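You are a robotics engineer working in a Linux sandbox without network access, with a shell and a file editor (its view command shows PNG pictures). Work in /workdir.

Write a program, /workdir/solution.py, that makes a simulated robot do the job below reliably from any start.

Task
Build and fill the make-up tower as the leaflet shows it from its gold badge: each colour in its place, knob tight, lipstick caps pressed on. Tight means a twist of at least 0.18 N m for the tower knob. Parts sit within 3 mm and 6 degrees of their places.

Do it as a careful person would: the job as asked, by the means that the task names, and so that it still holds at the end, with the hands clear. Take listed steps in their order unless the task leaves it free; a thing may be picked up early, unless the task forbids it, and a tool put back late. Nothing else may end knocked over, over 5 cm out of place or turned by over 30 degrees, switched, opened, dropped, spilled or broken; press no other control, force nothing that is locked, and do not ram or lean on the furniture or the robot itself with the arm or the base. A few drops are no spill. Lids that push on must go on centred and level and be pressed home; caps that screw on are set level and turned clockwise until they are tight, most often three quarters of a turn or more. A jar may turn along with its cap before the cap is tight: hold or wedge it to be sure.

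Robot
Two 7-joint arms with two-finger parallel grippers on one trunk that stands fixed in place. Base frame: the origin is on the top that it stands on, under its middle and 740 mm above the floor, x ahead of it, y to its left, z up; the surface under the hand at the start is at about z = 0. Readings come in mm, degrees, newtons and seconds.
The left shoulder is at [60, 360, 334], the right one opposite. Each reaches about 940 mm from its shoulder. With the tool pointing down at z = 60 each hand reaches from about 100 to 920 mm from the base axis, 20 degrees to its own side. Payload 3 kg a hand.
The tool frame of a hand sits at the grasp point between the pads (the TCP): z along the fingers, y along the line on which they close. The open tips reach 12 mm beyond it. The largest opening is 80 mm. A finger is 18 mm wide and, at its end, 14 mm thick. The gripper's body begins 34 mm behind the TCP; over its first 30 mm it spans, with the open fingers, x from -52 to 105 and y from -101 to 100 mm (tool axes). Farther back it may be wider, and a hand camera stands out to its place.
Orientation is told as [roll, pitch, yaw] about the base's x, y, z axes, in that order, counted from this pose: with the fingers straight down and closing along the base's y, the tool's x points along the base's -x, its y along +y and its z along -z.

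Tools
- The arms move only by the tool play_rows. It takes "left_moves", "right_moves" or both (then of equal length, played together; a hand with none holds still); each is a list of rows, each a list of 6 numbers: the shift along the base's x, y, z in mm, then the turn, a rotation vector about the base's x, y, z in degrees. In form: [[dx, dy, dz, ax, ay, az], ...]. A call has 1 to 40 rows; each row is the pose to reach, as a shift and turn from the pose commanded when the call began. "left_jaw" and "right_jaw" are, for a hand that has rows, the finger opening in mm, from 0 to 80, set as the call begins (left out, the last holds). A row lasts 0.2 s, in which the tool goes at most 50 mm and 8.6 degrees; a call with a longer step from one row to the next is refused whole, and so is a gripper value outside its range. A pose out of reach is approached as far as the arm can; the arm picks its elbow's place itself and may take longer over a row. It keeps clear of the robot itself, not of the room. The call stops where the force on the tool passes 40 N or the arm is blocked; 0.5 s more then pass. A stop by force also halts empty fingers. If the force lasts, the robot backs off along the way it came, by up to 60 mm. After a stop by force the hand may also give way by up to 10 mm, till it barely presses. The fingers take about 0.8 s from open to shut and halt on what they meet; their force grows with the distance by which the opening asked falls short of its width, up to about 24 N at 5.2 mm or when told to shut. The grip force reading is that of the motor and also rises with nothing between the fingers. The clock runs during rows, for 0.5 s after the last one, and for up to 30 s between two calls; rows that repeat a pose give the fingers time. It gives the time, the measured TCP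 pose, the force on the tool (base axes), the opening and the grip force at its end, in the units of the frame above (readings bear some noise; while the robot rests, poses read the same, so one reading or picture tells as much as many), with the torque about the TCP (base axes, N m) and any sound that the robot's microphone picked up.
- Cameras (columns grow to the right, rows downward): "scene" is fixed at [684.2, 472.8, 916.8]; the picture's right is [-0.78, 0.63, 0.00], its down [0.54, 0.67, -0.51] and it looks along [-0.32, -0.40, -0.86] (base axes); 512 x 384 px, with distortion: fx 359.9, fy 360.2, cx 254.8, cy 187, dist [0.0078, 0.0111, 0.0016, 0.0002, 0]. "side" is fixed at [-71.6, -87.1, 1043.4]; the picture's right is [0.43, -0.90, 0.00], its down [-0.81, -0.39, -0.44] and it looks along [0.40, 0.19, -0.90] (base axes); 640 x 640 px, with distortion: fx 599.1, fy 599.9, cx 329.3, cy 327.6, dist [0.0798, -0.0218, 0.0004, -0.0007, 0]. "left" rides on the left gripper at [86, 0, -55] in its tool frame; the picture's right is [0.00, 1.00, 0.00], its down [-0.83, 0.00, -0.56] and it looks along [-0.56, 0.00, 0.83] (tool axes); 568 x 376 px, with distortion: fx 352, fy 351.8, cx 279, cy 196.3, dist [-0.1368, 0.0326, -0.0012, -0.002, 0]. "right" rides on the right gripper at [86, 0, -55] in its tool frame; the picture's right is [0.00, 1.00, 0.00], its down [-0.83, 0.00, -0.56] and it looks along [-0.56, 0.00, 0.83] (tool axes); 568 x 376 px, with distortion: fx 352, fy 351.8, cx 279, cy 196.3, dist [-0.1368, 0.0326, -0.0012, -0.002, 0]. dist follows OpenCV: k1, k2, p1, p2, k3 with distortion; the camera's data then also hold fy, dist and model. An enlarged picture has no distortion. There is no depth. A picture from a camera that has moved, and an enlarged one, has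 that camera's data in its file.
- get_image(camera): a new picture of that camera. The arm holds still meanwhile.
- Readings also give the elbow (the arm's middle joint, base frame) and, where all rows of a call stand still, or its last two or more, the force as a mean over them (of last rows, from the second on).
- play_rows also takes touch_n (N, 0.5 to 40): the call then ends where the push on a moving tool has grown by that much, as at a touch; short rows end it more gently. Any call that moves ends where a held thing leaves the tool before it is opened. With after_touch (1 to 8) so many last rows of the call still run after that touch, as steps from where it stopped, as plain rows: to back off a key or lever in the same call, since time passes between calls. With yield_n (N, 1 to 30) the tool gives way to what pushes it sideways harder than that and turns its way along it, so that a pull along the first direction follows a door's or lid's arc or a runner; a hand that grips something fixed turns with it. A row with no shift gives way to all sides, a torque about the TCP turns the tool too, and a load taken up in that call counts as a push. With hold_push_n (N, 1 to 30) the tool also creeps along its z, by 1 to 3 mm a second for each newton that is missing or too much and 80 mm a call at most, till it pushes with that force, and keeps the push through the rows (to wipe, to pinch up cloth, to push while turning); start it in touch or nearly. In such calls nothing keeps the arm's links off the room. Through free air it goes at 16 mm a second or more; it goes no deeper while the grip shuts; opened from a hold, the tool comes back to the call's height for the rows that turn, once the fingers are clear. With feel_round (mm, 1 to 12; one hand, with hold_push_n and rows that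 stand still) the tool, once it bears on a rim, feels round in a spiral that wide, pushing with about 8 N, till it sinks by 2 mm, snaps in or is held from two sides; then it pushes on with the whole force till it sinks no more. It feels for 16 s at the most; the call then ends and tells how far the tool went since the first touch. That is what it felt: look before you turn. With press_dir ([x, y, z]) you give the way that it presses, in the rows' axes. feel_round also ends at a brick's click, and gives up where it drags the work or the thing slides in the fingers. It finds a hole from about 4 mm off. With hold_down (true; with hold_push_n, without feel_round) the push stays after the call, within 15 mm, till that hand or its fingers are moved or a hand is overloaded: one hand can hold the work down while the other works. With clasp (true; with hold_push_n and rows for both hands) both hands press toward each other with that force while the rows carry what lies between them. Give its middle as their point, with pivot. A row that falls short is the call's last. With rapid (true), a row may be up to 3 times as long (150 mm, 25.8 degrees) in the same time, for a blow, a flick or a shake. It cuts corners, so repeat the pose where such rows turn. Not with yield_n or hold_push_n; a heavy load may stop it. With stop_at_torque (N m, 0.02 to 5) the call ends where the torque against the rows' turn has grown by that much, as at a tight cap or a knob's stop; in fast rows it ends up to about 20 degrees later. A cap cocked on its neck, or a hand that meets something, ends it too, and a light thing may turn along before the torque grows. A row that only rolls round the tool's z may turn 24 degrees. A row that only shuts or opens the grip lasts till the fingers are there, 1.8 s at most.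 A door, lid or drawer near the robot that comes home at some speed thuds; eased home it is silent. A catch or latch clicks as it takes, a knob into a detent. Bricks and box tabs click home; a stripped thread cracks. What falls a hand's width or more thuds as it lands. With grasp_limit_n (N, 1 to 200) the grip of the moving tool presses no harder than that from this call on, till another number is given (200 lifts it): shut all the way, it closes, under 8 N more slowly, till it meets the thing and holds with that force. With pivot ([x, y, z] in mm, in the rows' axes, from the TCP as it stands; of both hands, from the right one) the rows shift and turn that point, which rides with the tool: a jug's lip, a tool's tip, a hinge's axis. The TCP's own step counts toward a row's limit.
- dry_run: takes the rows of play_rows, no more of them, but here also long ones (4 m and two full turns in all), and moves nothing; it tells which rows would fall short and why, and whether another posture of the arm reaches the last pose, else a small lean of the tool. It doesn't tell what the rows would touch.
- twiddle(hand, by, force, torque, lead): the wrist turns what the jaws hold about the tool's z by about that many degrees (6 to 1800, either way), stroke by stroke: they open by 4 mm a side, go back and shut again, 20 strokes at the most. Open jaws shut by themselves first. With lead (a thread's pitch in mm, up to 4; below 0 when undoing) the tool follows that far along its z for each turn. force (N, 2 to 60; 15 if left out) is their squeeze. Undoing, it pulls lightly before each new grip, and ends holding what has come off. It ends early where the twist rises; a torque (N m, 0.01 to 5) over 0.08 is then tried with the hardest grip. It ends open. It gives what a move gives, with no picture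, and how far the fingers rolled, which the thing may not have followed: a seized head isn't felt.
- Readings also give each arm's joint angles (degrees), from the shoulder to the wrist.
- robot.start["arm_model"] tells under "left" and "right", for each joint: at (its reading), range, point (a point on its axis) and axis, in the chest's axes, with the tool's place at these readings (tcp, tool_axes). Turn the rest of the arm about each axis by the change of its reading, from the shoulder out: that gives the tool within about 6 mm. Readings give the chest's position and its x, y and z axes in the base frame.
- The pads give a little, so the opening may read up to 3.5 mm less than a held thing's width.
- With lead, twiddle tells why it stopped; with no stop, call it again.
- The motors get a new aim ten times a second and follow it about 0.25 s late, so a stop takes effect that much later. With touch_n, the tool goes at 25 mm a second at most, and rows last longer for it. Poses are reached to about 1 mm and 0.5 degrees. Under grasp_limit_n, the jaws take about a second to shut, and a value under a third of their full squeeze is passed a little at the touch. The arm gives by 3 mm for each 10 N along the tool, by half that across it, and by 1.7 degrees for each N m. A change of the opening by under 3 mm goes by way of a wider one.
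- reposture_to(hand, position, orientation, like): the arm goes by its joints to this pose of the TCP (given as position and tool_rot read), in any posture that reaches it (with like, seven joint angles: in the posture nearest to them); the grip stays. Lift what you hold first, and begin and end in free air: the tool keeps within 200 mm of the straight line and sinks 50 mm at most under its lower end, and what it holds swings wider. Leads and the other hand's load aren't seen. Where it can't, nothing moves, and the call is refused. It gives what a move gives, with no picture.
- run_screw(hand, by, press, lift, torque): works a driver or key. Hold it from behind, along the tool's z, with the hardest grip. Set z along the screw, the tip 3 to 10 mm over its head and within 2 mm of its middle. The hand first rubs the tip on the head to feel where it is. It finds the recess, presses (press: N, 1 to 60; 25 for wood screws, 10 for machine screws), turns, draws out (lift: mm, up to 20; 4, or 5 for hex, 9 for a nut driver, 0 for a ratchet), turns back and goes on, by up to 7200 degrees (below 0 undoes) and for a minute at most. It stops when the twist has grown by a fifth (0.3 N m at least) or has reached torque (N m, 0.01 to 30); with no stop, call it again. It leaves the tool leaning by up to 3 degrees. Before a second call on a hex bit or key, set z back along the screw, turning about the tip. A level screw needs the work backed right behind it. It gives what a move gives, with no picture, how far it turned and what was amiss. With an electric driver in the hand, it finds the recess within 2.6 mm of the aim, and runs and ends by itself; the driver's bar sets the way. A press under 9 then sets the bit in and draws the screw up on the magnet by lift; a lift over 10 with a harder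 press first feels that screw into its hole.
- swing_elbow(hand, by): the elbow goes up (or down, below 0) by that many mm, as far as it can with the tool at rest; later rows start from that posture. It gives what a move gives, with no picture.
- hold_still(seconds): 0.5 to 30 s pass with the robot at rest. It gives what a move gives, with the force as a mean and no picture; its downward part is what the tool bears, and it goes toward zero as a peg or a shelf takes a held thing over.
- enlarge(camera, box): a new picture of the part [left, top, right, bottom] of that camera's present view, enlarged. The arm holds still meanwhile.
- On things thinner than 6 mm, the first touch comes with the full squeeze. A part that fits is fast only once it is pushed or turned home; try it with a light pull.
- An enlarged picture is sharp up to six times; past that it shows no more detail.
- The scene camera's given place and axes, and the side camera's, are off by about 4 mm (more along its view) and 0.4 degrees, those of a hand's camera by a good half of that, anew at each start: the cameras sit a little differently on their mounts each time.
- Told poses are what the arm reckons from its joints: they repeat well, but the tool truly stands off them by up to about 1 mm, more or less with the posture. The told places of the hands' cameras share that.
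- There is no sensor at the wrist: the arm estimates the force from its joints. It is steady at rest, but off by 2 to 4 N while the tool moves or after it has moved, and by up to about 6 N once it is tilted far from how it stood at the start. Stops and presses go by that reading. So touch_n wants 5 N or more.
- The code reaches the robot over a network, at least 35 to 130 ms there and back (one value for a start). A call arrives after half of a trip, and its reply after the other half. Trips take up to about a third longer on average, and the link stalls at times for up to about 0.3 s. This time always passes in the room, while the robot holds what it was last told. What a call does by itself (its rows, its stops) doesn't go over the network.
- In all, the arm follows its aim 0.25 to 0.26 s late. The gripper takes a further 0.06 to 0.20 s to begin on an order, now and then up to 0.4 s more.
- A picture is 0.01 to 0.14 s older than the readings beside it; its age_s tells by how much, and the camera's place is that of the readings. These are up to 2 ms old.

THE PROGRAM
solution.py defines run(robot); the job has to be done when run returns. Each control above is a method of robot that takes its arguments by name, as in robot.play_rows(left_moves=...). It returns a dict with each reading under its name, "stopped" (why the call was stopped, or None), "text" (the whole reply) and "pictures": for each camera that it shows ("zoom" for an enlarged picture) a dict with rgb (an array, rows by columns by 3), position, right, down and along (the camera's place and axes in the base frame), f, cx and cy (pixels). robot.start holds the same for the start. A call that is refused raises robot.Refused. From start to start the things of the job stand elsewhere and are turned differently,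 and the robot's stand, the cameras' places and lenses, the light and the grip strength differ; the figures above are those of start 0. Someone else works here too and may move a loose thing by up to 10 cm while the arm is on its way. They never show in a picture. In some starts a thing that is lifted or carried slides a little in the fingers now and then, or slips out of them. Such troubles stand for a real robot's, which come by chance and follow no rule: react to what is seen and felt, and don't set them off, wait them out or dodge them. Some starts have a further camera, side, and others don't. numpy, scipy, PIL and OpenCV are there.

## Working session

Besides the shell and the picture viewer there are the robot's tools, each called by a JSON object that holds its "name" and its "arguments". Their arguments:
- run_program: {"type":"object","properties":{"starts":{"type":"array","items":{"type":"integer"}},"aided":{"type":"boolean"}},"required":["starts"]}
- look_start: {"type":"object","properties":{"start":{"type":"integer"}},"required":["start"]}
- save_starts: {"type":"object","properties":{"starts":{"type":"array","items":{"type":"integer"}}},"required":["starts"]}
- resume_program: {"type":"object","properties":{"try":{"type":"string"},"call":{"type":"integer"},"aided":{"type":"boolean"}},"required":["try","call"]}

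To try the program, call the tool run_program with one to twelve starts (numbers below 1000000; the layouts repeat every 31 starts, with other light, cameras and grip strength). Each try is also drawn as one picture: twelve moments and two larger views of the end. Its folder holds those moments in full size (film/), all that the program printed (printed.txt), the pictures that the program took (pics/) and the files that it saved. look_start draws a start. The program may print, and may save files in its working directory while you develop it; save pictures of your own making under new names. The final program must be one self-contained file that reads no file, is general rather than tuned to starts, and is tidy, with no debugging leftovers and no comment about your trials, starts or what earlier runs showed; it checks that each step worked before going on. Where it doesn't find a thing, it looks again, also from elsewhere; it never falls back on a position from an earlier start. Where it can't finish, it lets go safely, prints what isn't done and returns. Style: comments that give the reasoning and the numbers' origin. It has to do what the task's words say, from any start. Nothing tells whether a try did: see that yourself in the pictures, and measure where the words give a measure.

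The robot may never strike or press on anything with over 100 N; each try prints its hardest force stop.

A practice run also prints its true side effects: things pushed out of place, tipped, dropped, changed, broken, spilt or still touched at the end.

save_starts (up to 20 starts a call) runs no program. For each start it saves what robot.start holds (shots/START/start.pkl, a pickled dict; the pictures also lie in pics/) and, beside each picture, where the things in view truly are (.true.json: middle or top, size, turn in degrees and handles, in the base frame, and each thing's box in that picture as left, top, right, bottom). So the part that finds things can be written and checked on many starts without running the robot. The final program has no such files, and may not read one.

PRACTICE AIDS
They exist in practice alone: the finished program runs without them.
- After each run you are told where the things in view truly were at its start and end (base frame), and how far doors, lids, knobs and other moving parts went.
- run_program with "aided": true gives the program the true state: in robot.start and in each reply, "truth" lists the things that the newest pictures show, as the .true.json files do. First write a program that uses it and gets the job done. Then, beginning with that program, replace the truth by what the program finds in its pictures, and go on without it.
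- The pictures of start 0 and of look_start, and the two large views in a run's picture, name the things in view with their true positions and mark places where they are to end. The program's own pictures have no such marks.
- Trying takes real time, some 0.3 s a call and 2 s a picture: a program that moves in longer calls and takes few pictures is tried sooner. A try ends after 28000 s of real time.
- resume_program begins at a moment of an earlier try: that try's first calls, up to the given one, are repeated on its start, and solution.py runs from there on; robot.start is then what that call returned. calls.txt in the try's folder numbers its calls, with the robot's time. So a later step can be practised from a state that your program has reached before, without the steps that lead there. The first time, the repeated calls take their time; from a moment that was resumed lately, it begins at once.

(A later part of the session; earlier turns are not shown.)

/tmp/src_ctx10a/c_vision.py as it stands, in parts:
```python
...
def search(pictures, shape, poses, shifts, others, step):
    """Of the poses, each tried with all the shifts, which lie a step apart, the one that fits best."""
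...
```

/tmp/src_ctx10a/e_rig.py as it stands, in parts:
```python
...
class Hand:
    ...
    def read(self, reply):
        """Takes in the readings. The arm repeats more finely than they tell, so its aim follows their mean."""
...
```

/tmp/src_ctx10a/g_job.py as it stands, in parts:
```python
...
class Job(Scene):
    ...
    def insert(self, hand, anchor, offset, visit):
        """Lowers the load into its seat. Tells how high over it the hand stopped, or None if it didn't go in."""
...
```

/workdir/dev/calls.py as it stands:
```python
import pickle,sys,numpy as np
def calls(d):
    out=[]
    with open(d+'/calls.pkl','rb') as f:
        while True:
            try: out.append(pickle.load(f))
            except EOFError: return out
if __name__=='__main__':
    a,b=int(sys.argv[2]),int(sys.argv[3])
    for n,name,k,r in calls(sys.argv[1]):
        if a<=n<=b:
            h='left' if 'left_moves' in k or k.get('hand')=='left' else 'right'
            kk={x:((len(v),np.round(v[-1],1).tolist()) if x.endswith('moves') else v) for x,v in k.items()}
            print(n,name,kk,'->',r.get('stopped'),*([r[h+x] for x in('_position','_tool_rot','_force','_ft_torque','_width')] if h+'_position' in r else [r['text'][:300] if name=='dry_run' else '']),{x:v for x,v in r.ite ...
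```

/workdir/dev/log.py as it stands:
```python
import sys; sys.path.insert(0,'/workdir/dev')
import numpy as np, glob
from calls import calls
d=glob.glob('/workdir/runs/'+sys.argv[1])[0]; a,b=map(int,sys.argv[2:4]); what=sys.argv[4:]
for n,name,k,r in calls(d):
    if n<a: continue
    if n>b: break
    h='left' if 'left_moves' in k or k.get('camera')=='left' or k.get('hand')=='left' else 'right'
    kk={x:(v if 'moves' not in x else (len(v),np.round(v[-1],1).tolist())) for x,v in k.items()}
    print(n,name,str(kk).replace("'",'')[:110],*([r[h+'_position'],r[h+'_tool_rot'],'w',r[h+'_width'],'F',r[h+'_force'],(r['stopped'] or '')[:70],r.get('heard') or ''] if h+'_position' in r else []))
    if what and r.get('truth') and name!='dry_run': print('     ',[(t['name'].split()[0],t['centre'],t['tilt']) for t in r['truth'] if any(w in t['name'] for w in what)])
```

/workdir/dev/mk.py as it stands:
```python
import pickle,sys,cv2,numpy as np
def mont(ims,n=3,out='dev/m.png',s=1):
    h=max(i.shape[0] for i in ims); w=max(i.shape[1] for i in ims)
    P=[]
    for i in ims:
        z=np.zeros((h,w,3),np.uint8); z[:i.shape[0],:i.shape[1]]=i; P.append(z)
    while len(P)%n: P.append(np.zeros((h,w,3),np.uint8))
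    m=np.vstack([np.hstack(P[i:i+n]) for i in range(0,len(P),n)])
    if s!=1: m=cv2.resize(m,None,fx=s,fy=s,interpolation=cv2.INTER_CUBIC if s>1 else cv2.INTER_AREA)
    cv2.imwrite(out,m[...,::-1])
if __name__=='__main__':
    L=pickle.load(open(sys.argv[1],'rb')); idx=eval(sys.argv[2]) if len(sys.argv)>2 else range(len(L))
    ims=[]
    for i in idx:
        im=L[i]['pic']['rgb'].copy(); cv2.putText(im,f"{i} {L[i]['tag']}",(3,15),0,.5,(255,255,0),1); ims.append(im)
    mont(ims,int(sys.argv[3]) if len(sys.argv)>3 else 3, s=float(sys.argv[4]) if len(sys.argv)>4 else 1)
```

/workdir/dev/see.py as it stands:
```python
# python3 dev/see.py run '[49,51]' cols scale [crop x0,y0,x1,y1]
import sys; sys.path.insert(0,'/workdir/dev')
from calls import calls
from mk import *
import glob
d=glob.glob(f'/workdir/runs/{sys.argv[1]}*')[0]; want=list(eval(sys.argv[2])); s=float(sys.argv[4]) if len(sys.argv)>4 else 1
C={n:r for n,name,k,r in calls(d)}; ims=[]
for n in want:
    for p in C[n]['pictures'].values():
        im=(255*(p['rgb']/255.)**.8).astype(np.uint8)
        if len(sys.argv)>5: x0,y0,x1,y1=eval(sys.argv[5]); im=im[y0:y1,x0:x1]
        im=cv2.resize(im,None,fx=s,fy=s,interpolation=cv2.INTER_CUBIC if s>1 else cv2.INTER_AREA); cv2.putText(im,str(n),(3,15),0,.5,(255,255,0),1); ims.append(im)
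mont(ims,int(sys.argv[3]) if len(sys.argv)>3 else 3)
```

```bash
cd /workdir && python3 dev/see.py 031_start51 '[115,130,145,273]' 2 1 && cp dev/m.png /tmp/m1.png && python3 dev/log.py 031_start55 400 414 black | cut -c1-250 | head -30 && python3 dev/see.py 031_start55 '[407,410,414,463]' 2 1
```

```text
400 play_rows {left_moves: (1, [0.0, 0.0, 0.0, 0.0, 0.0, 0.0]), grasp_limit_n: 200, left_jaw: 0.0} [515.5, 401.3, 32.9] [0.0, 22.3, -14.7] w 38.1 F [1.5, -0.1, 3.7]  
      [('black', [513.0, 401.0, 17.0], 0)]
401 play_rows {left_moves: (5, [0.0, 0.0, 80.0, 0.0, 0.0, 0.0])} [514.5, 401.4, 112.7] [0.1, 22.2, -14.7] w 38.1 F [1.3, -0.4, -2.1]  
      [('black', [512.0, 402.0, 96.0], 0)]
402 dry_run {left_moves: (8, [-128.6, -311.1, -66.0, 0.1, 0.0, 70.5])}
403 play_rows {left_moves: (21, [-128.5, -311.2, -11.0, 0.1, 0.0, 70.5])} [386.5, 90.5, 106.9] [0.1, 22.3, 55.7] w 0.0 F [3.5, -1.2, -1.1] stopped in row 21 (left hand): the held thing left the tool; the comma thud
      [('black', [389.0, 92.0, 34.0], 14)]
404 play_rows {left_moves: (16, [-26.5, 319.5, 453.1, 10.7, -20.6, -55.0])} [360.1, 410.4, 560.2] [0.1, 0.1, 0.0] w 0.0 F [1.0, 0.9, 0.0]  
      [('black', [389.0, 92.0, 34.0], 14)]
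405 dry_run {right_moves: (5, [25.6, 395.4, -295.0, -0.0, 0.1, 90.0])}
406 play_rows {right_moves: (15, [25.6, 395.4, -295.0, -0.0, 0.1, 90.0]), right_jaw: 80.0} [385.4, -14.1, 264.5] [-0.2, -0.2, 90.0] w 79.9 F [0.6, 0.5, 1.8]  
      [('black', [389.0, 92.0, 34.0], 14)]
407 get_image {camera: right}
      [('black', [389.0, 92.0, 34.0], 14)]
408 dry_run {right_moves: (5, [104.0, 103.9, 0.1, -0.1, 0.0, 90.0])}
409 play_rows {right_moves: (15, [104.0, 103.9, 0.1, -0.1, 0.0, 90.0]), right_jaw: 80.0} [489.5, 89.9, 264.9] [-0.1, -0.3, -179.8] w 79.9 F [2.9, 0.0, 2.1]  
      [('black', [389.0, 92.0, 34.0], 14)]
410 get_image {camera: right}
      [('black', [389.0, 92.0, 34.0], 14)]
411 dry_run {right_moves: (9, [-208.0, -0.1, 0.0, -0.1, 0.0, -180.0])}
412 play_rows {right_moves: (23, [-184.4, 5.0, 1.8, -0.1, 0.0, -158.4]), right_jaw: 80.0} [305.0, 94.4, 267.1] [-0.2, -0.5, 21.4] w 79.9 F [2.2, -0.5, 0.6]  
      [('black', [389.0, 92.0, 34.0], 14)]
413 play_rows {right_moves: (4, [-23.5, -5.1, -1.8, 0.0, 0.1, -21.6])} [281.7, 89.7, 265.2] [-0.1, -0.1, 0.2] w 79.9 F [0.8, -0.2, 0.1]  
      [('black', [389.0, 92.0, 34.0], 14)]
414 get_image {camera: right}
      [('black', [389.0, 92.0, 34.0], 14)]
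```

View /tmp/m1.png

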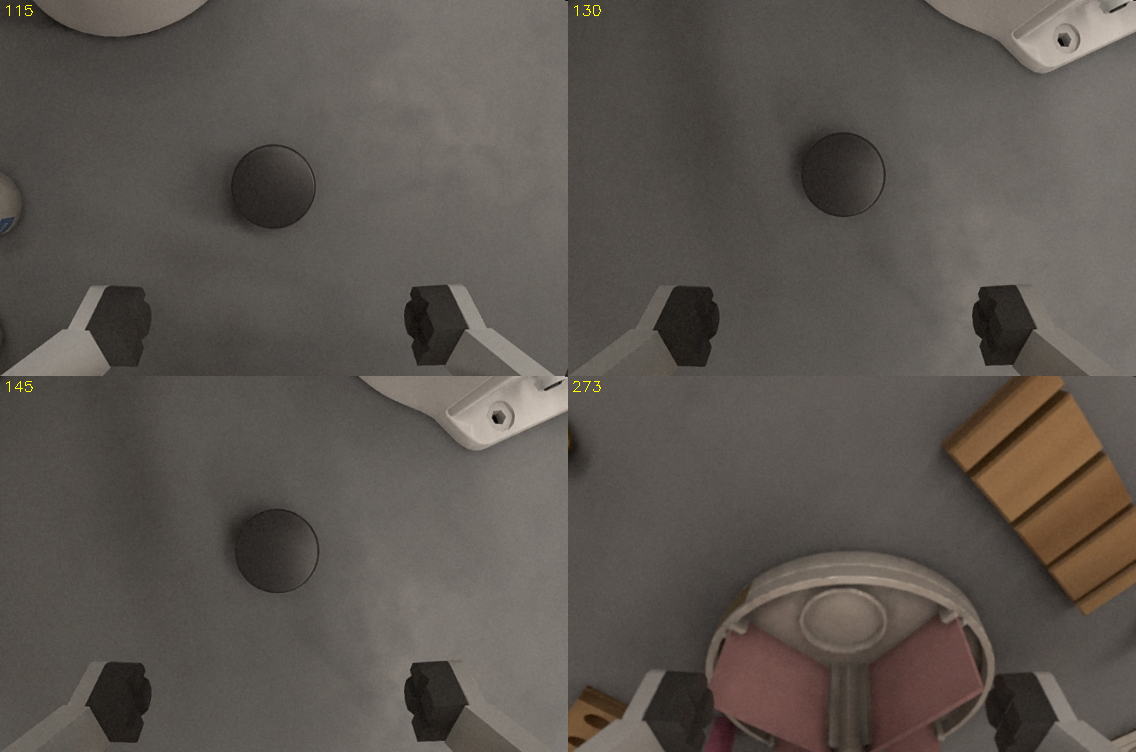

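```bash
cd /workdir && f(){ grep -v " tower \| locate base\| locate tray\|torques\| turned\|released 0\.[0-9]*$\|UNTWIST" runs/031_start$1/notes.txt | cut -c1-200; }; echo == 38; f 38 | grep -c . ; f 38 | sed -n '1,/DONE 17/p' | grep "TROUBLE\|DROP\|TOWER\|ASIDE\|aside" ; f 38 | sed -n '/DONE 17/,$p' | head -50
```

```text
== 38
268
132 TOWER left 12.2 8.0 <249.8 -199.8 0.0|180.0> <259.8 -149.8 0.0|-90.0> 0.00
148 TROUBLE OutOfReach('the right hand has no way there')
213 TOWER left 13.4 8.0 <259.6 -150.0 -0.1|-90.1> <259.6 -150.0 -0.1|-0.1> 0.00
231 TROUBLE OutOfReach('the right hand has no way there')
420 ASIDE
424 aside [-0.30 -0.72 -0.05 -0.13 -0.10 -0.13]
533 TROUBLE Lost("the cap isn't where it was")
592 DONE 17
592 plan by_a_spot cap right <269.6 -598.0 37.0|1.3 s180.0> 122.0 1.28 8.1 34.6 [0.82 -0.20 0.53]
596 locate cap [0.03 -0.32 -0.44 -0.00 -0.00 0.04] 0.83
598 locate cap [-0.05 -0.23 -0.81 -0.00 0.00 0.07] 0.74
600 grasp None 19.8 [-0.14 0.03 -0.25 -0.00 0.21 -0.20] [0.30 2.00 2.20]
601 ASIDE
606 aside [0.40 0.12 -0.43 0.04 0.23 -0.09]
610 plan directly cap left <420.0 198.5 10.3|-135.0 s90.0> 45.0 5.0 2.27 34.6 [0.00 -0.71 0.71]
616 locate cap [1.04 0.53 -0.79 0.00 0.00 0.01] 0.83
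618 locate cap [0.02 -0.09 -1.03 0.00 -0.00 -0.08] 0.86
620 grasp None 19.5 [-0.32 0.13 -0.17 0.00 -0.00 -0.13] [0.60 -0.30 -1.20]
627 down True [0.36 -0.17 29.7 -0.03 -0.00 0.25] [-1.50 -1.60 0.30] None
634 down True [0.45 -0.10 29.8 -0.03 -0.00 -0.19] [0.00 -1.70 1.70] None
635 ASIDE
639 aside [0.30 0.12 -0.12 -0.10 -0.14 0.20]
643 plan directly cap left <420.0 198.5 10.3|-135.0 s90.0> 45.0 5.0 2.27 34.6 [0.00 -0.71 0.71]
647 locate cap [-0.31 0.26 -0.80 0.00 0.00 -0.12] 0.82
649 locate cap [0.11 -0.22 -1.01 0.00 -0.00 0.02] 0.86
651 grasp None 19.5 [-0.54 -0.16 0.03 -0.10 -0.14 -0.04] [1.30 -1.50 -0.80]
658 down True [0.40 -0.37 30.4 -0.09 -0.08 0.07] [0.80 -2.20 2.50] None
665 down True [0.42 -0.23 30.2 -0.09 -0.08 -0.32] [0.40 -1.90 1.70] None
666 ASIDE
670 aside [0.30 0.03 -0.78 0.39 -0.09 0.04]
674 plan directly cap left <420.0 198.5 10.3|-135.0 s90.0> 45.0 5.0 2.27 34.6 [0.00 -0.71 0.71]
678 locate cap [-0.01 0.58 -0.80 0.00 0.00 -0.03] 0.82
680 locate cap [0.04 -0.17 -1.01 0.00 0.00 -0.08] 0.87
682 grasp None 19.5 [0.02 -0.04 -0.17 -0.10 -0.21 0.10] [0.70 -2.00 -0.40]
689 down True [0.22 -0.57 30.0 0.00 -0.15 0.06] [0.40 -2.40 1.00] None
696 down True [0.58 0.40 29.9 0.00 -0.15 0.06] [-0.90 -2.40 1.20] None
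697 ASIDE
701 aside [0.10 -0.46 -0.31 -0.07 -0.01 0.10]
705 plan directly cap left <420.0 198.5 10.3|-135.0 s90.0> 45.0 5.0 2.27 34.6 [0.00 -0.71 0.71]
709 locate cap [0.16 -0.26 -0.79 0.00 0.00 -0.13] 0.83
711 locate cap [-0.07 -0.15 -1.03 -0.00 -0.00 0.11] 0.86
713 grasp None 19.5 [0.22 -0.02 -0.37 0.00 0.07 -0.11] [0.60 -0.30 0.10]
720 down True [-0.11 -0.70 29.8 -0.08 0.11 -0.13] [-0.50 -1.30 1.70] None
727 down True [0.49 -0.81 29.9 -0.13 -0.08 -0.17] [0.40 -1.20 0.50] None
728 ASIDE
732 aside [0.30 0.67 -0.45 0.00 -0.09 0.06]
736 plan directly cap left <420.0 198.5 10.3|-135.0 s90.0> 45.0 5.0 2.27 34.6 [0.00 -0.71 0.71]
740 locate cap [0.26 0.76 -0.85 0.00 0.00 0.01] 0.83
742 locate cap [0.03 -0.03 -1.20 0.00 0.00 0.07] 0.87
744 grasp None 19.5 [0.38 -0.26 0.03 0.10 -0.14 -0.12] [0.10 -1.20 0.80]
751 down True [0.07 -0.62 29.9 -0.09 0.05 0.03] [-0.20 -2.30 0.60] None
758 down True [0.06 -0.56 29.7 0.36 -0.18 -0.01] [-0.30 -0.60 1.50] None
759 ASIDE
763 aside [0.00 -0.23 0.10 -0.13 0.04 -0.16]
767 plan directly cap left <420.0 198.5 10.3|-135.0 s90.0> 45.0 5.0 2.27 34.6 [0.00 -0.71 0.71]
771 locate cap [-0.07 -0.01 -0.88 0.00 0.00 -0.21] 0.82
773 locate cap [0.05 -0.01 -1.27 -0.00 0.00 0.07] 0.87
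```

```bash
cd /workdir && f(){ grep -v " tower \| locate base\| locate tray\|torques\| turned\|released 0\.[0-9]*$\|UNTWIST" runs/031_start$1/notes.txt | cut -c1-200; }; echo == 56; f 56 | sed -n '1,/DONE 9/p' | grep "TROUBLE\|DROP\|TOWER\|ASIDE\|aside\| knob \| cap " ; f 56 | sed -n '/DONE 9/,$p' | head -80
```

```text
== 56
27 knob [[0.82 <340.2 -151.5 0.0|0.9>] [0.46 <405.5 53.8 0.0|0.3>] [0.30 <133.7 -226.8 0.0|0.3>]]
27 cap [[0.88 <403.7 50.8 0.0|0.6>] [0.86 <450.8 -122.9 0.0|0.9>] [0.83 <136.2 -224.5 0.0|0.8>] [0.81 <102.2 -115.6 0.0|0.8>] [0.14 <488.9 755.6 0.0|-0.0>] [0.11 <-76.1 730.7 0.0|0.0>]]
134 TROUBLE OutOfReach('the right hand has no way there')
135 TROUBLE OutOfReach('the right hand has no way there')
140 TROUBLE Lost("the black pot isn't where it was")
156 TROUBLE Lost("the black pot isn't where it was")
167 TOWER right 8.6 8.0 <254.8 99.6 0.0|121.5> <284.8 79.6 0.0|166.5> 0.00
189 TROUBLE Lost("the black pot isn't where it was")
212 DROPPED black <262.9 47.4 189.9|-157.4 s3.4> stopped in row 21 (right hand): the held thing left the tool; the commanded pose is now the measured one thud
212 TROUBLE Lost("the black pot isn't where it was")
230 ASIDE
234 aside [0.70 -0.37 -0.49 -0.37 -0.21 -0.25]
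251 DROPPED black <270.2 29.1 180.9|-157.7 s2.6> stopped in row 27 (right hand): the held thing left the tool; the commanded pose is now the measured one thud
251 TROUBLE Lost("the black pot isn't where it was")
306 TROUBLE Lost("the green pot isn't where it was")
336 TOWER right 11.5 8.0 <285.2 80.2 0.1|166.2> <285.2 80.2 0.1|121.2> 0.00
390 DONE 9
390 plan directly knob left <340.2 -151.5 0.0|0.9> 0.00 0.84 2.21 40 [0.00 0.00 1.00]
395 locate knob [0.91 -0.62 -0.27 0.00 0.00 0.01] 0.81
397 locate knob [0.18 0.16 -0.45 0.00 0.00 0.02] 0.83
399 grasp None 24.9 [-0.07 0.18 0.30 0.20 -0.10 -0.09] [0.00 -1.10 -0.40]
400 DROPPED knob <341.8 -151.3 80.8|0.8 s0.2> None None
400 TROUBLE Lost("the knob isn't where it was")
411 knob [[0.66 <336.5 -139.1 12.8|-154.5 s90.0>] [0.44 <404.0 51.0 12.8|89.2 s90.0>] [0.37 <325.4 -119.0 36.0|0.1 s180.0>]]
411 plan directly knob right <336.5 -139.1 12.8|-154.5 s90.0> 55.0 2.49 1.21 40 [0.00 0.00 1.00]
417 locate knob [-0.51 -0.56 -0.56 -0.00 0.00 -0.49] 0.66
419 locate knob [-0.10 0.21 -0.96 -0.00 0.00 -0.11] 0.61
421 grasp None 24.9 [-0.37 -0.36 -0.07 0.06 0.12 0.17] [-0.20 -0.50 0.80]
425 TROUBLE Lost("the tray isn't where it was")
438 again base [1.18 1.22 0.00 -0.00 0.00 -0.11] 0.45
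445 badge <285.2 81.1 0.2|121.6> [0.30 0.00 0.00 0.00] 0.50
449 badge <285.4 80.8 0.2|121.6> [0.30 0.00 0.00 0.00] 0.52
452 badge <285.0 80.9 0.2|121.4> [0.30 0.00 0.00 0.00] 0.53
455 badge <285.2 81.0 0.2|121.5> [0.30 0.00 0.00 0.00] 0.57
459 badge <285.0 81.0 0.2|121.5> [0.30 0.00 0.00 0.00] 0.57
463 badge <285.2 81.0 0.2|121.5> [0.30 0.00 0.00 0.00] 0.62
466 badge <285.5 80.6 0.2|121.5> [0.30 0.00 0.00 0.00] 0.60
472 badge <285.1 80.8 0.2|121.6> [0.57 0.00 0.00 0.00] 0.61
472 still there tray 0.56
475 TROUBLE Lost("the tray isn't where it was")
488 again base [1.31 1.07 0.00 -0.00 0.00 -0.12] 0.45
495 badge <285.2 81.2 0.2|121.6> [0.30 0.00 0.00 0.00] 0.49
499 badge <285.4 80.9 0.2|121.6> [0.30 0.00 0.00 0.00] 0.50
502 badge <285.0 80.9 0.2|121.4> [0.30 0.00 0.00 0.00] 0.53
505 badge <285.2 80.8 0.2|121.5> [0.30 0.00 0.00 0.00] 0.57
509 badge <285.1 80.8 0.2|121.5> [0.30 0.00 0.00 0.00] 0.57
513 badge <285.3 80.8 0.2|121.5> [0.30 0.00 0.00 0.00] 0.61
516 badge <285.7 80.5 0.2|121.5> [0.30 0.00 0.00 0.00] 0.60
522 badge <285.3 80.8 0.2|121.7> [0.56 0.00 0.00 0.00] 0.61
522 still there tray 0.58
525 TROUBLE Lost("the tray isn't where it was")
539 again base [1.26 0.95 0.00 -0.00 0.00 -0.12] 0.44
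546 badge <285.5 81.1 0.2|121.7> [0.30 0.00 0.00 0.00] 0.49
550 badge <285.6 80.7 0.2|121.6> [0.30 0.00 0.00 0.00] 0.50
553 badge <285.1 80.8 0.2|121.4> [0.30 0.00 0.00 0.00] 0.53
556 badge <285.2 80.8 0.2|121.5> [0.30 0.00 0.00 0.00] 0.58
560 badge <284.9 80.7 0.2|121.5> [0.30 0.00 0.00 0.00] 0.58
564 badge <285.1 80.8 0.2|121.5> [0.30 0.00 0.00 0.00] 0.61
567 badge <285.5 80.6 0.2|121.5> [0.30 0.00 0.00 0.00] 0.61
573 badge <285.4 80.8 0.2|121.7> [0.56 0.00 0.00 0.00] 0.62
573 still there tray 0.58
579 down True [0.39 0.37 10.1 0.11 0.04 0.16] [-0.30 -2.20 1.50] None
583 TROUBLE Lost("the tray isn't where it was")
596 again base [1.50 0.86 0.00 0.00 -0.00 -0.13] 0.45
603 badge <285.3 81.1 0.2|121.6> [0.30 0.00 0.00 0.00] 0.48
607 badge <285.5 80.7 0.2|121.6> [0.30 0.00 0.00 0.00] 0.50
610 badge <285.0 80.9 0.2|121.4> [0.30 0.00 0.00 0.00] 0.53
613 badge <285.2 80.8 0.2|121.5> [0.30 0.00 0.00 0.00] 0.57
617 badge <285.0 80.7 0.2|121.5> [0.30 0.00 0.00 0.00] 0.58
621 badge <285.2 80.8 0.2|121.6> [0.30 0.00 0.00 0.00] 0.62
624 badge <285.5 80.6 0.2|121.5> [0.30 0.00 0.00 0.00] 0.61
630 badge <285.2 80.8 0.2|121.7> [0.51 0.00 0.00 0.00] 0.62
630 still there tray 0.57
633 TROUBLE Lost("the tray isn't where it was")
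647 again base [1.02 1.03 0.00 -0.00 -0.00 -0.15] 0.46
654 badge <285.2 81.1 0.2|121.6> [0.30 0.00 0.00 0.00] 0.49
658 badge <285.4 80.7 0.2|121.6> [0.30 0.00 0.00 0.00] 0.49
661 badge <285.1 80.8 0.2|121.4> [0.30 0.00 0.00 0.00] 0.52
664 badge <285.2 80.9 0.2|121.5> [0.30 0.00 0.00 0.00] 0.58
668 badge <285.0 80.8 0.2|121.6> [0.30 0.00 0.00 0.00] 0.58
672 badge <285.1 81.0 0.2|121.5> [0.30 0.00 0.00 0.00] 0.61
675 badge <285.6 80.7 0.2|121.6> [0.30 0.00 0.00 0.00] 0.60
681 badge <285.3 81.0 0.2|121.6> [0.57 0.00 0.00 0.00] 0.62
681 still there tray 0.58
687 down True [0.10 0.56 11.1 0.04 0.17 0.21] [-0.60 0.10 1.60] None
691 TROUBLE Lost("the tray isn't where it was")
704 again base [1.05 1.12 0.00 -0.00 -0.00 -0.19] 0.45
711 badge <285.4 81.1 0.2|121.7> [0.30 0.00 0.00 0.00] 0.49
715 badge <285.5 80.8 0.2|121.6> [0.30 0.00 0.00 0.00] 0.50
718 badge <285.0 80.8 0.2|121.4> [0.30 0.00 0.00 0.00] 0.54
721 badge <285.2 80.9 0.2|121.6> [0.30 0.00 0.00 0.00] 0.59
725 badge <285.1 80.8 0.2|121.5> [0.30 0.00 0.00 0.00] 0.58
729 badge <285.5 80.9 0.2|121.5> [0.30 0.00 0.00 0.00] 0.62
732 badge <285.8 80.6 0.2|121.5> [0.30 0.00 0.00 0.00] 0.61
738 badge <285.4 80.9 0.2|121.6> [0.57 0.00 0.00 0.00] 0.62
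738 still there tray 0.58
```

```bash
cd /workdir && sed -n '/^50[0-9] /,/^592 /p' runs/031_start38/notes.txt | grep -v "locate base\|locate tray\| tower " | cut -c1-220 | head -40; python3 dev/log.py 031_start38 526 535 gold | cut -c1-300; grep -n "^42[2-5] \|^47[3-5] " runs/031_start56/notes.txt;  python3 dev/see.py 031_start56 '[425,475,576,578]' 2 1; cp dev/m.png /tmp/m1.png; grep -n "mouth" runs/031_start38/notes.txt
```

```text
501 down True [0.73 -0.32 0.13 0.13 -0.03 -0.21] [0.20 -0.70 3.2] None
504 released 0.00
505 sits red [0.14 0.07 -0.76 0.00 -0.00 0.01] 0.66
505 DONE 14
505 plan directly cap right <455.3 -329.7 0.0|0.4> 15.0 0.87 2.93 34.6 [0.00 0.00 1.00]
509 locate cap [0.49 -0.89 -0.30 0.00 0.00 0.02] 0.76
511 locate cap [0.29 -0.05 -0.36 0.00 0.00 0.04] 0.74
513 grasp None 20.5 [0.45 -0.05 0.02 -0.29 -0.00 0.28] [0.30 0.10 2.40]
520 down True [0.62 0.29 -0.12 -0.07 0.00 -0.09] [-0.40 0.30 1.60] snap
523 released 0.00
524 sits cap [0.44 0.35 -1.33 0.00 0.00 0.02] 0.69
526 pressed cap 0.42 None
527 DONE 15
527 plan directly cap right <313.7 -637.3 0.0|0.3> 30.0 0.95 2.97 34.6 [0.00 0.00 1.00]
531 locate cap [-0.77 -0.66 -0.14 0.00 0.00 0.01] 0.72
533 locate cap [-0.01 -0.03 -0.17 0.00 0.00 0.01] 0
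533 TROUBLE Lost("the cap isn't where it was")
543 cap [[0.91 <270.1 -598.6 0.0|1.2>] [0.51 <277.2 -603.6 10.3|-123.8 s90.0>] [0.34 <-169.8 -633.1 10.3|176.6 s90.0>]]
546 locate cap [-0.53 0.68 -0.30 0.00 0.00 0.03] 0.93
546 mouth <269.6 -598.0 0.0|1.3> True 0.24
546 plan directly cap left <120.6 -144.1 0.0|0.4> 15.0 3.3 2.12 34.6 [0.22 0.13 0.97]
548 UNTWIST right [-43.0 -45.7 18.7 122.2 13.5 101.8 -26.7] [-9.0 -42.1 -0.20 122.9 -0.30 99.0 -9.0] None
552 locate cap [0.70 0.08 -0.15 0.00 0.00 0.01] 0.63
554 locate cap [0.17 -0.05 -0.26 0.00 0.00 0.02] 0.70
556 grasp None 20.5 [0.28 -0.40 -0.08 -0.17 -0.10 0.09] [-1.00 -0.30 -0.20]
563 down True [0.52 -0.57 -0.13 -0.29 0.07 -0.16] [1.10 0.40 0.30] snap
566 released 0.00
567 sits cap [3.8 -1.45 -6.8 0.00 -0.00 -0.00] 0.39
569 pressed cap 0.48 None
570 DONE 16
570 plan directly cap left <222.6 -415.9 0.0|1.1> 30.0 2.89 2.08 34.6 [0.00 0.00 1.00]
574 locate cap [-1.03 -0.22 -0.13 0.00 0.00 0.01] 0.75
576 locate cap [0.01 -0.16 -0.39 0.00 0.00 0.02] 0.71
578 grasp None 19.8 [0.22 0.19 -0.03 0.02 0.13 -0.07] [-1.10 -0.30 -0.70]
585 down True [0.42 -0.63 0.12 -0.02 -0.04 0.29] [-0.20 -0.50 0.70] snap
588 released 0.00
589 sits cap [-0.47 -0.37 -0.04 -0.00 0.00 -0.01] 0.59
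591 pressed cap 0.45 None
592 DONE 17
526 play_rows {right_moves: (11, [0.0, 0.1, -32.1, 0.0, -0.0, -0.0]), touch_n: 11.0} [254.9, -112.2, 161.4] [-0.1, 15.0, 44.7] w 0.0 F [-0.4, 1.1, 3.2] stopped in row 11 (right hand): the force on the tool changed by as mu 
      [('gold', [258.0, -110.0, 129.0], 0), ('gold', [222.0, -417.0, 19.0], 0)]
527 play_rows {right_moves: (3, [-0.7, -0.5, 44.6, 0.0, -0.0, 0.0])} [253.2, -112.8, 205.8] [-0.1, 14.9, 44.7] w 0.0 F [0.1, 0.1, -0.1]  
      [('gold', [258.0, -109.0, 129.0], 0), ('gold', [222.0, -417.0, 19.0], 0)]
528 dry_run {right_moves: (3, [-35.4, -34.2, -69.9, -13.0, 7.7, 29.7])}
529 dry_run {right_moves: (7, [61.2, -525.7, -179.9, 0.1, 16.7, -88.9])}
530 play_rows {right_moves: (18, [61.2, -525.7, -99.9, 0.1, 16.7, -88.9]), right_jaw: 80.0} [314.2, -639.2, 105.7] [0.1, 30.1, -44.6] w 79.9 F [-1.5, 0.5, 1.3]  
      [('gold', [258.0, -109.0, 129.0], 0), ('gold', [222.0, -417.0, 19.0], 0)]
531 get_image {camera: right}
      [('gold', [258.0, -109.0, 129.0], 0), ('gold', [222.0, -417.0, 19.0], 0)]
532 play_rows {right_moves: (1, [-0.5, -0.4, -27.9, -0.0, -0.0, 0.0]), right_jaw: 34.6} [313.8, -639.2, 77.9] [0.1, 30.0, -44.5] w 35.0 F [0.7, -1.0, 2.2]  
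      [('gold', [258.0, -109.0, 129.0], 0), ('gold', [222.0, -417.0, 19.0], 0)]
533 get_image {camera: right}
      [('gold', [258.0, -109.0, 129.0], 0), ('gold', [222.0, -417.0, 19.0], 0)]
534 dry_run {right_moves: (5, [-91.2, -50.8, 187.0, -4.1, -31.9, 72.8])}
535 play_rows {right_moves: (15, [-91.2, -50.8, 187.0, -4.1, -31.9, 72.8]), right_jaw: 80.0} [222.8, -689.9, 264.4] [0.1, 0.0, 30.2] w 79.9 F [0.4, -1.3, 0.1]  
      [('gold', [258.0, -109.0, 129.0], 0), ('gold', [222.0, -417.0, 19.0], 0)]
248:425 locate base [-1.05 -0.46 0.11 -0.00 -0.00 0.12] 0
249:425 locate tray [0.03 0.15 0.15 0.00 -0.00 0.04] 0.77
250:425 tower 0
251:425 TROUBLE Lost("the tray isn't where it was")
262:475 locate base [-0.77 -1.21 0.03 -0.00 0.00 -0.11] 0
263:475 locate tray [0.02 0.13 0.03 -0.00 -0.00 0.06] 0.77
264:475 tower 0
265:475 TROUBLE Lost("the tray isn't where it was")
368:546 mouth <269.6 -598.0 0.0|1.3> True 0.24
```

View /tmp/m1.png

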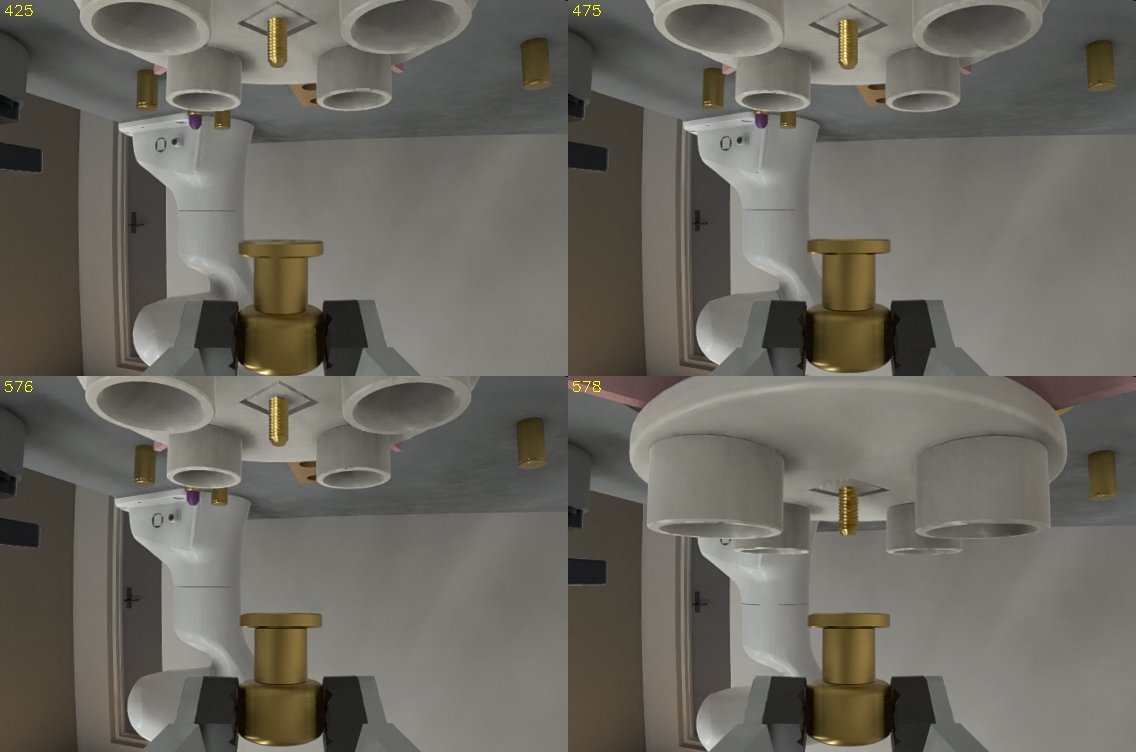

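```bash
cd /workdir && grep -h "mouth" runs/0*/notes.txt | head -20; grep -l "mouth" runs/0*/notes.txt; python3 dev/see.py 031_start38 '[546,596,647,649]' 4 2.2 '(220,130,340,290)'
```

```text
654 mouth <404.7 -247.5 0.0|1.2> True 0.02
470 mouth <292.3 -118.3 10.3|8.6 s90.0> True 0.07
527 mouth <428.1 -131.6 10.3|16.3 s90.0> True 0.25
546 mouth <269.6 -598.0 0.0|1.3> True 0.24
435 mouth <263.5 -169.4 0.0|1.0> True 0.01
runs/029_start37/notes.txt
runs/030_start37/notes.txt
runs/031_start38/notes.txt
runs/031_start52/notes.txt
```

View /workdir/dev/m.png

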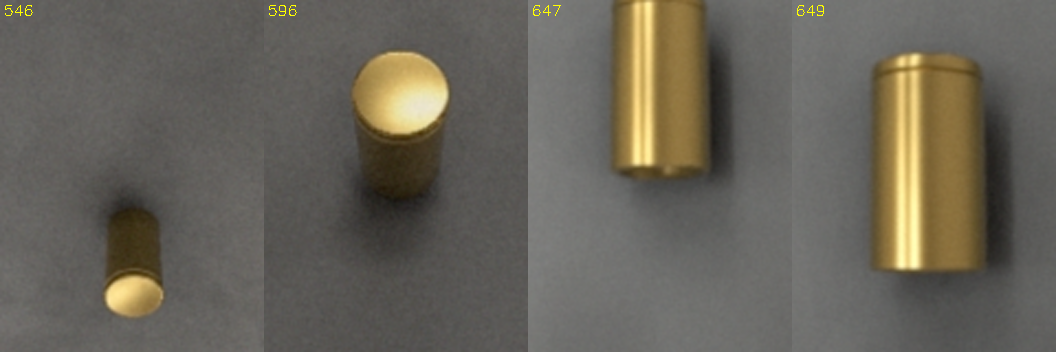

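```bash
cd /workdir && cat > dev/t54.py <<'E'
import sys; sys.path.insert(0,'/workdir/dev')
import numpy as np, glob, re, os
from calls import calls
for d in sorted(glob.glob('/workdir/runs/02[5-9]_start*')+glob.glob('/workdir/runs/0[3-9]*_start*')):
    if not os.path.exists(d+'/notes.txt') or (len(sys.argv)>1 and not re.search(sys.argv[1],d)): continue
    N=open(d+'/notes.txt').read(); ev=re.findall(r'^(\d+) DROPPED (\w+) <(\S+) (\S+) ([-\d.]+)',N,re.M); gr=[int(x) for x in re.findall(r'^(\d+) grasp',N,re.M)]
    print(os.path.basename(d),'grasps',len(gr),'drops',len(ev))
    if not ev: continue
    C={n:(nm,k,{x:r.get(x) for x in('time','truth','stopped')}) for n,nm,k,r in calls(d)}
    for n,kind,x,y,z in ev:
        n=int(n); g=max([a for a in gr if a<=n],default=min(C)); T=C[n][2]['truth'] or []; m=n+1
        while m in C and not C[m][2]['truth']: m+=1
        T2=C[m][2]['truth'] if m in C else T
        b=[t['centre'] for t in T if 'base' in t['name']]; p=np.array([float(x),float(y)])
        key={'fin':'fin','cap':'cap','tray':'tray'}.get(kind,kind); me=sorted([t for t in T2 or [] if key in t['name']],key=lambda t:np.linalg.norm(np.array(t['centre'][:2])-p))[:1]
        rows=[v for x,v in C[n][1].items() if 'moves' in x]; row=re.search(r'row (\d+)',C[n][2]['stopped'] or '')
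        print('   ',n,kind,'calls since grasp',n-g,'t %.1f'%(C[n][2]['time']-C[g][2]['time']),'row',row and row.group(1),'/',rows and len(rows[0]),'z',z,'to tower',b and round(np.linalg.norm(p-b[0][:2])),'->',[(round(np.linalg.norm(np.array(t['centre'][:2])-p)),'r',round(np.linalg.norm(np.array(t['centre'][:2])-b[0][:2])),'z',t['centre'][2],t['tilt']) for t in me])
E
python3 dev/t54.py
```

```text
025_start0 grasps 19 drops 0
025_start1 grasps 19 drops 2
    177 blue calls since grasp 1 t 2.4 row 5 / 5 z 79.8 to tower 138 -> [(28, 'r', 115, 'z', 17.0, 0)]
    668 cap calls since grasp 122 t 291.1 row 16 / 19 z 263.5 to tower 85 -> [(54, 'r', 41, 'z', 129.0, 0)]
025_start4 grasps 19 drops 1
    176 yellow calls since grasp 3 t 4.2 row 11 / 15 z 190.7 to tower 98 -> [(174, 'r', 251, 'z', 17.0, 0)]
025_start5 grasps 18 drops 0
026_start12 grasps 13 drops 0
026_start8 grasps 13 drops 0
027_start8 grasps 5 drops 0
028_start8 grasps 13 drops 0
029_start37 grasps 29 drops 0
029_start38 grasps 0 drops 0
029_start41 grasps 19 drops 0
029_start44 grasps 0 drops 0
029_start50 grasps 22 drops 0
029_start54 grasps 14 drops 3
    126 black calls since grasp 1 t 2.2 row 5 / 5 z 79.9 to tower 435 -> [(20, 'r', 426, 'z', 17.0, 0)]
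    198 green calls since grasp 1 t 2.4 row 5 / 5 z 80.0 to tower 281 -> [(23, 'r', 259, 'z', 17.0, 0)]
    400 purple calls since grasp 3 t 7.6 row 25 / 28 z 179.7 to tower 393 -> [(111, 'r', 302, 'z', 10.0, 90)]
030_start33 grasps 21 drops 2
    181 green calls since grasp 1 t 2.0 row 5 / 5 z 79.9 to tower 314 -> [(5, 'r', 314, 'z', 17.0, 0)]
    221 blue calls since grasp 1 t 1.6 row None / 5 z 80.2 to tower 266 -> [(2, 'r', 267, 'z', 17.0, 0)]
030_start34 grasps 24 drops 0
030_start37 grasps 27 drops 0
030_start38 grasps 6 drops 0
030_start40 grasps 19 drops 0
030_start42 grasps 20 drops 1
    221 knob calls since grasp 3 t 4.9 row 14 / 16 z 179.9 to tower 51 -> []
030_start44 grasps 21 drops 0
030_start45 grasps 21 drops 1
    379 pink calls since grasp 3 t 3.7 row 8 / 12 z 179.3 to tower 131 -> [(102, 'r', 231, 'z', 10.0, 90)]
030_start46 grasps 24 drops 0
030_start48 grasps 21 drops 1
    144 black calls since grasp 1 t 2.2 row 5 / 5 z 80.1 to tower 321 -> [(23, 'r', 301, 'z', 17.0, 0)]
030_start54 grasps 22 drops 1
    152 yellow calls since grasp 1 t 1.9 row 5 / 5 z 80.0 to tower 364 -> [(5, 'r', 361, 'z', 17.0, 0)]
030_start55 grasps 24 drops 1
    513 fin calls since grasp 1 t 2.5 row 5 / 5 z 58.4 to tower 381 -> [(38, 'r', 343, 'z', 2.0, 90)]
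031_start33 grasps 21 drops 2
    184 green calls since grasp 3 t 2.6 row 2 / 40 z 81.3 to tower 314 -> [(15, 'r', 300, 'z', 17.0, 0)]
    205 green calls since grasp 1 t 2.0 row 5 / 5 z 79.8 to tower 299 -> [(5, 'r', 301, 'z', 17.0, 0)]
031_start37 grasps 21 drops 2
    167 yellow calls since grasp 3 t 3.9 row 9 / 24 z 182.1 to tower 202 -> [(55, 'r', 255, 'z', 17.0, 0)]
    246 tray calls since grasp 3 t 2.6 row 3 / 21 z 77.4 to tower 368 -> [(5, 'r', 367, 'z', 11.0, 0)]
031_start38 grasps 32 drops 0
031_start47 grasps 19 drops 0
031_start49 grasps 18 drops 0
031_start51 grasps 6 drops 0
031_start52 grasps 18 drops 0
031_start55 grasps 17 drops 2
    311 fin calls since grasp 1 t 2.0 row 5 / 5 z 58.4 to tower 427 -> [(13, 'r', 440, 'z', 2.0, 90)]
    403 black calls since grasp 3 t 6.6 row 21 / 21 z 74.5 to tower 54 -> [(4, 'r', 58, 'z', 34.0, 14)]
031_start56 grasps 16 drops 3
    212 black calls since grasp 4 t 15.3 row 21 / 21 z 189.9 to tower 40 -> [(139, 'r', 133, 'z', 17.0, 180)]
    251 black calls since grasp 3 t 7.7 row 27 / 32 z 180.9 to tower 54 -> [(111, 'r', 151, 'z', 17.0, 0)]
    400 knob calls since grasp 1 t 1.6 row None / 5 z 80.8 to tower 239 -> []
031_start57 grasps 19 drops 0
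031_start58 grasps 18 drops 0
031_start59 grasps 19 drops 0
```

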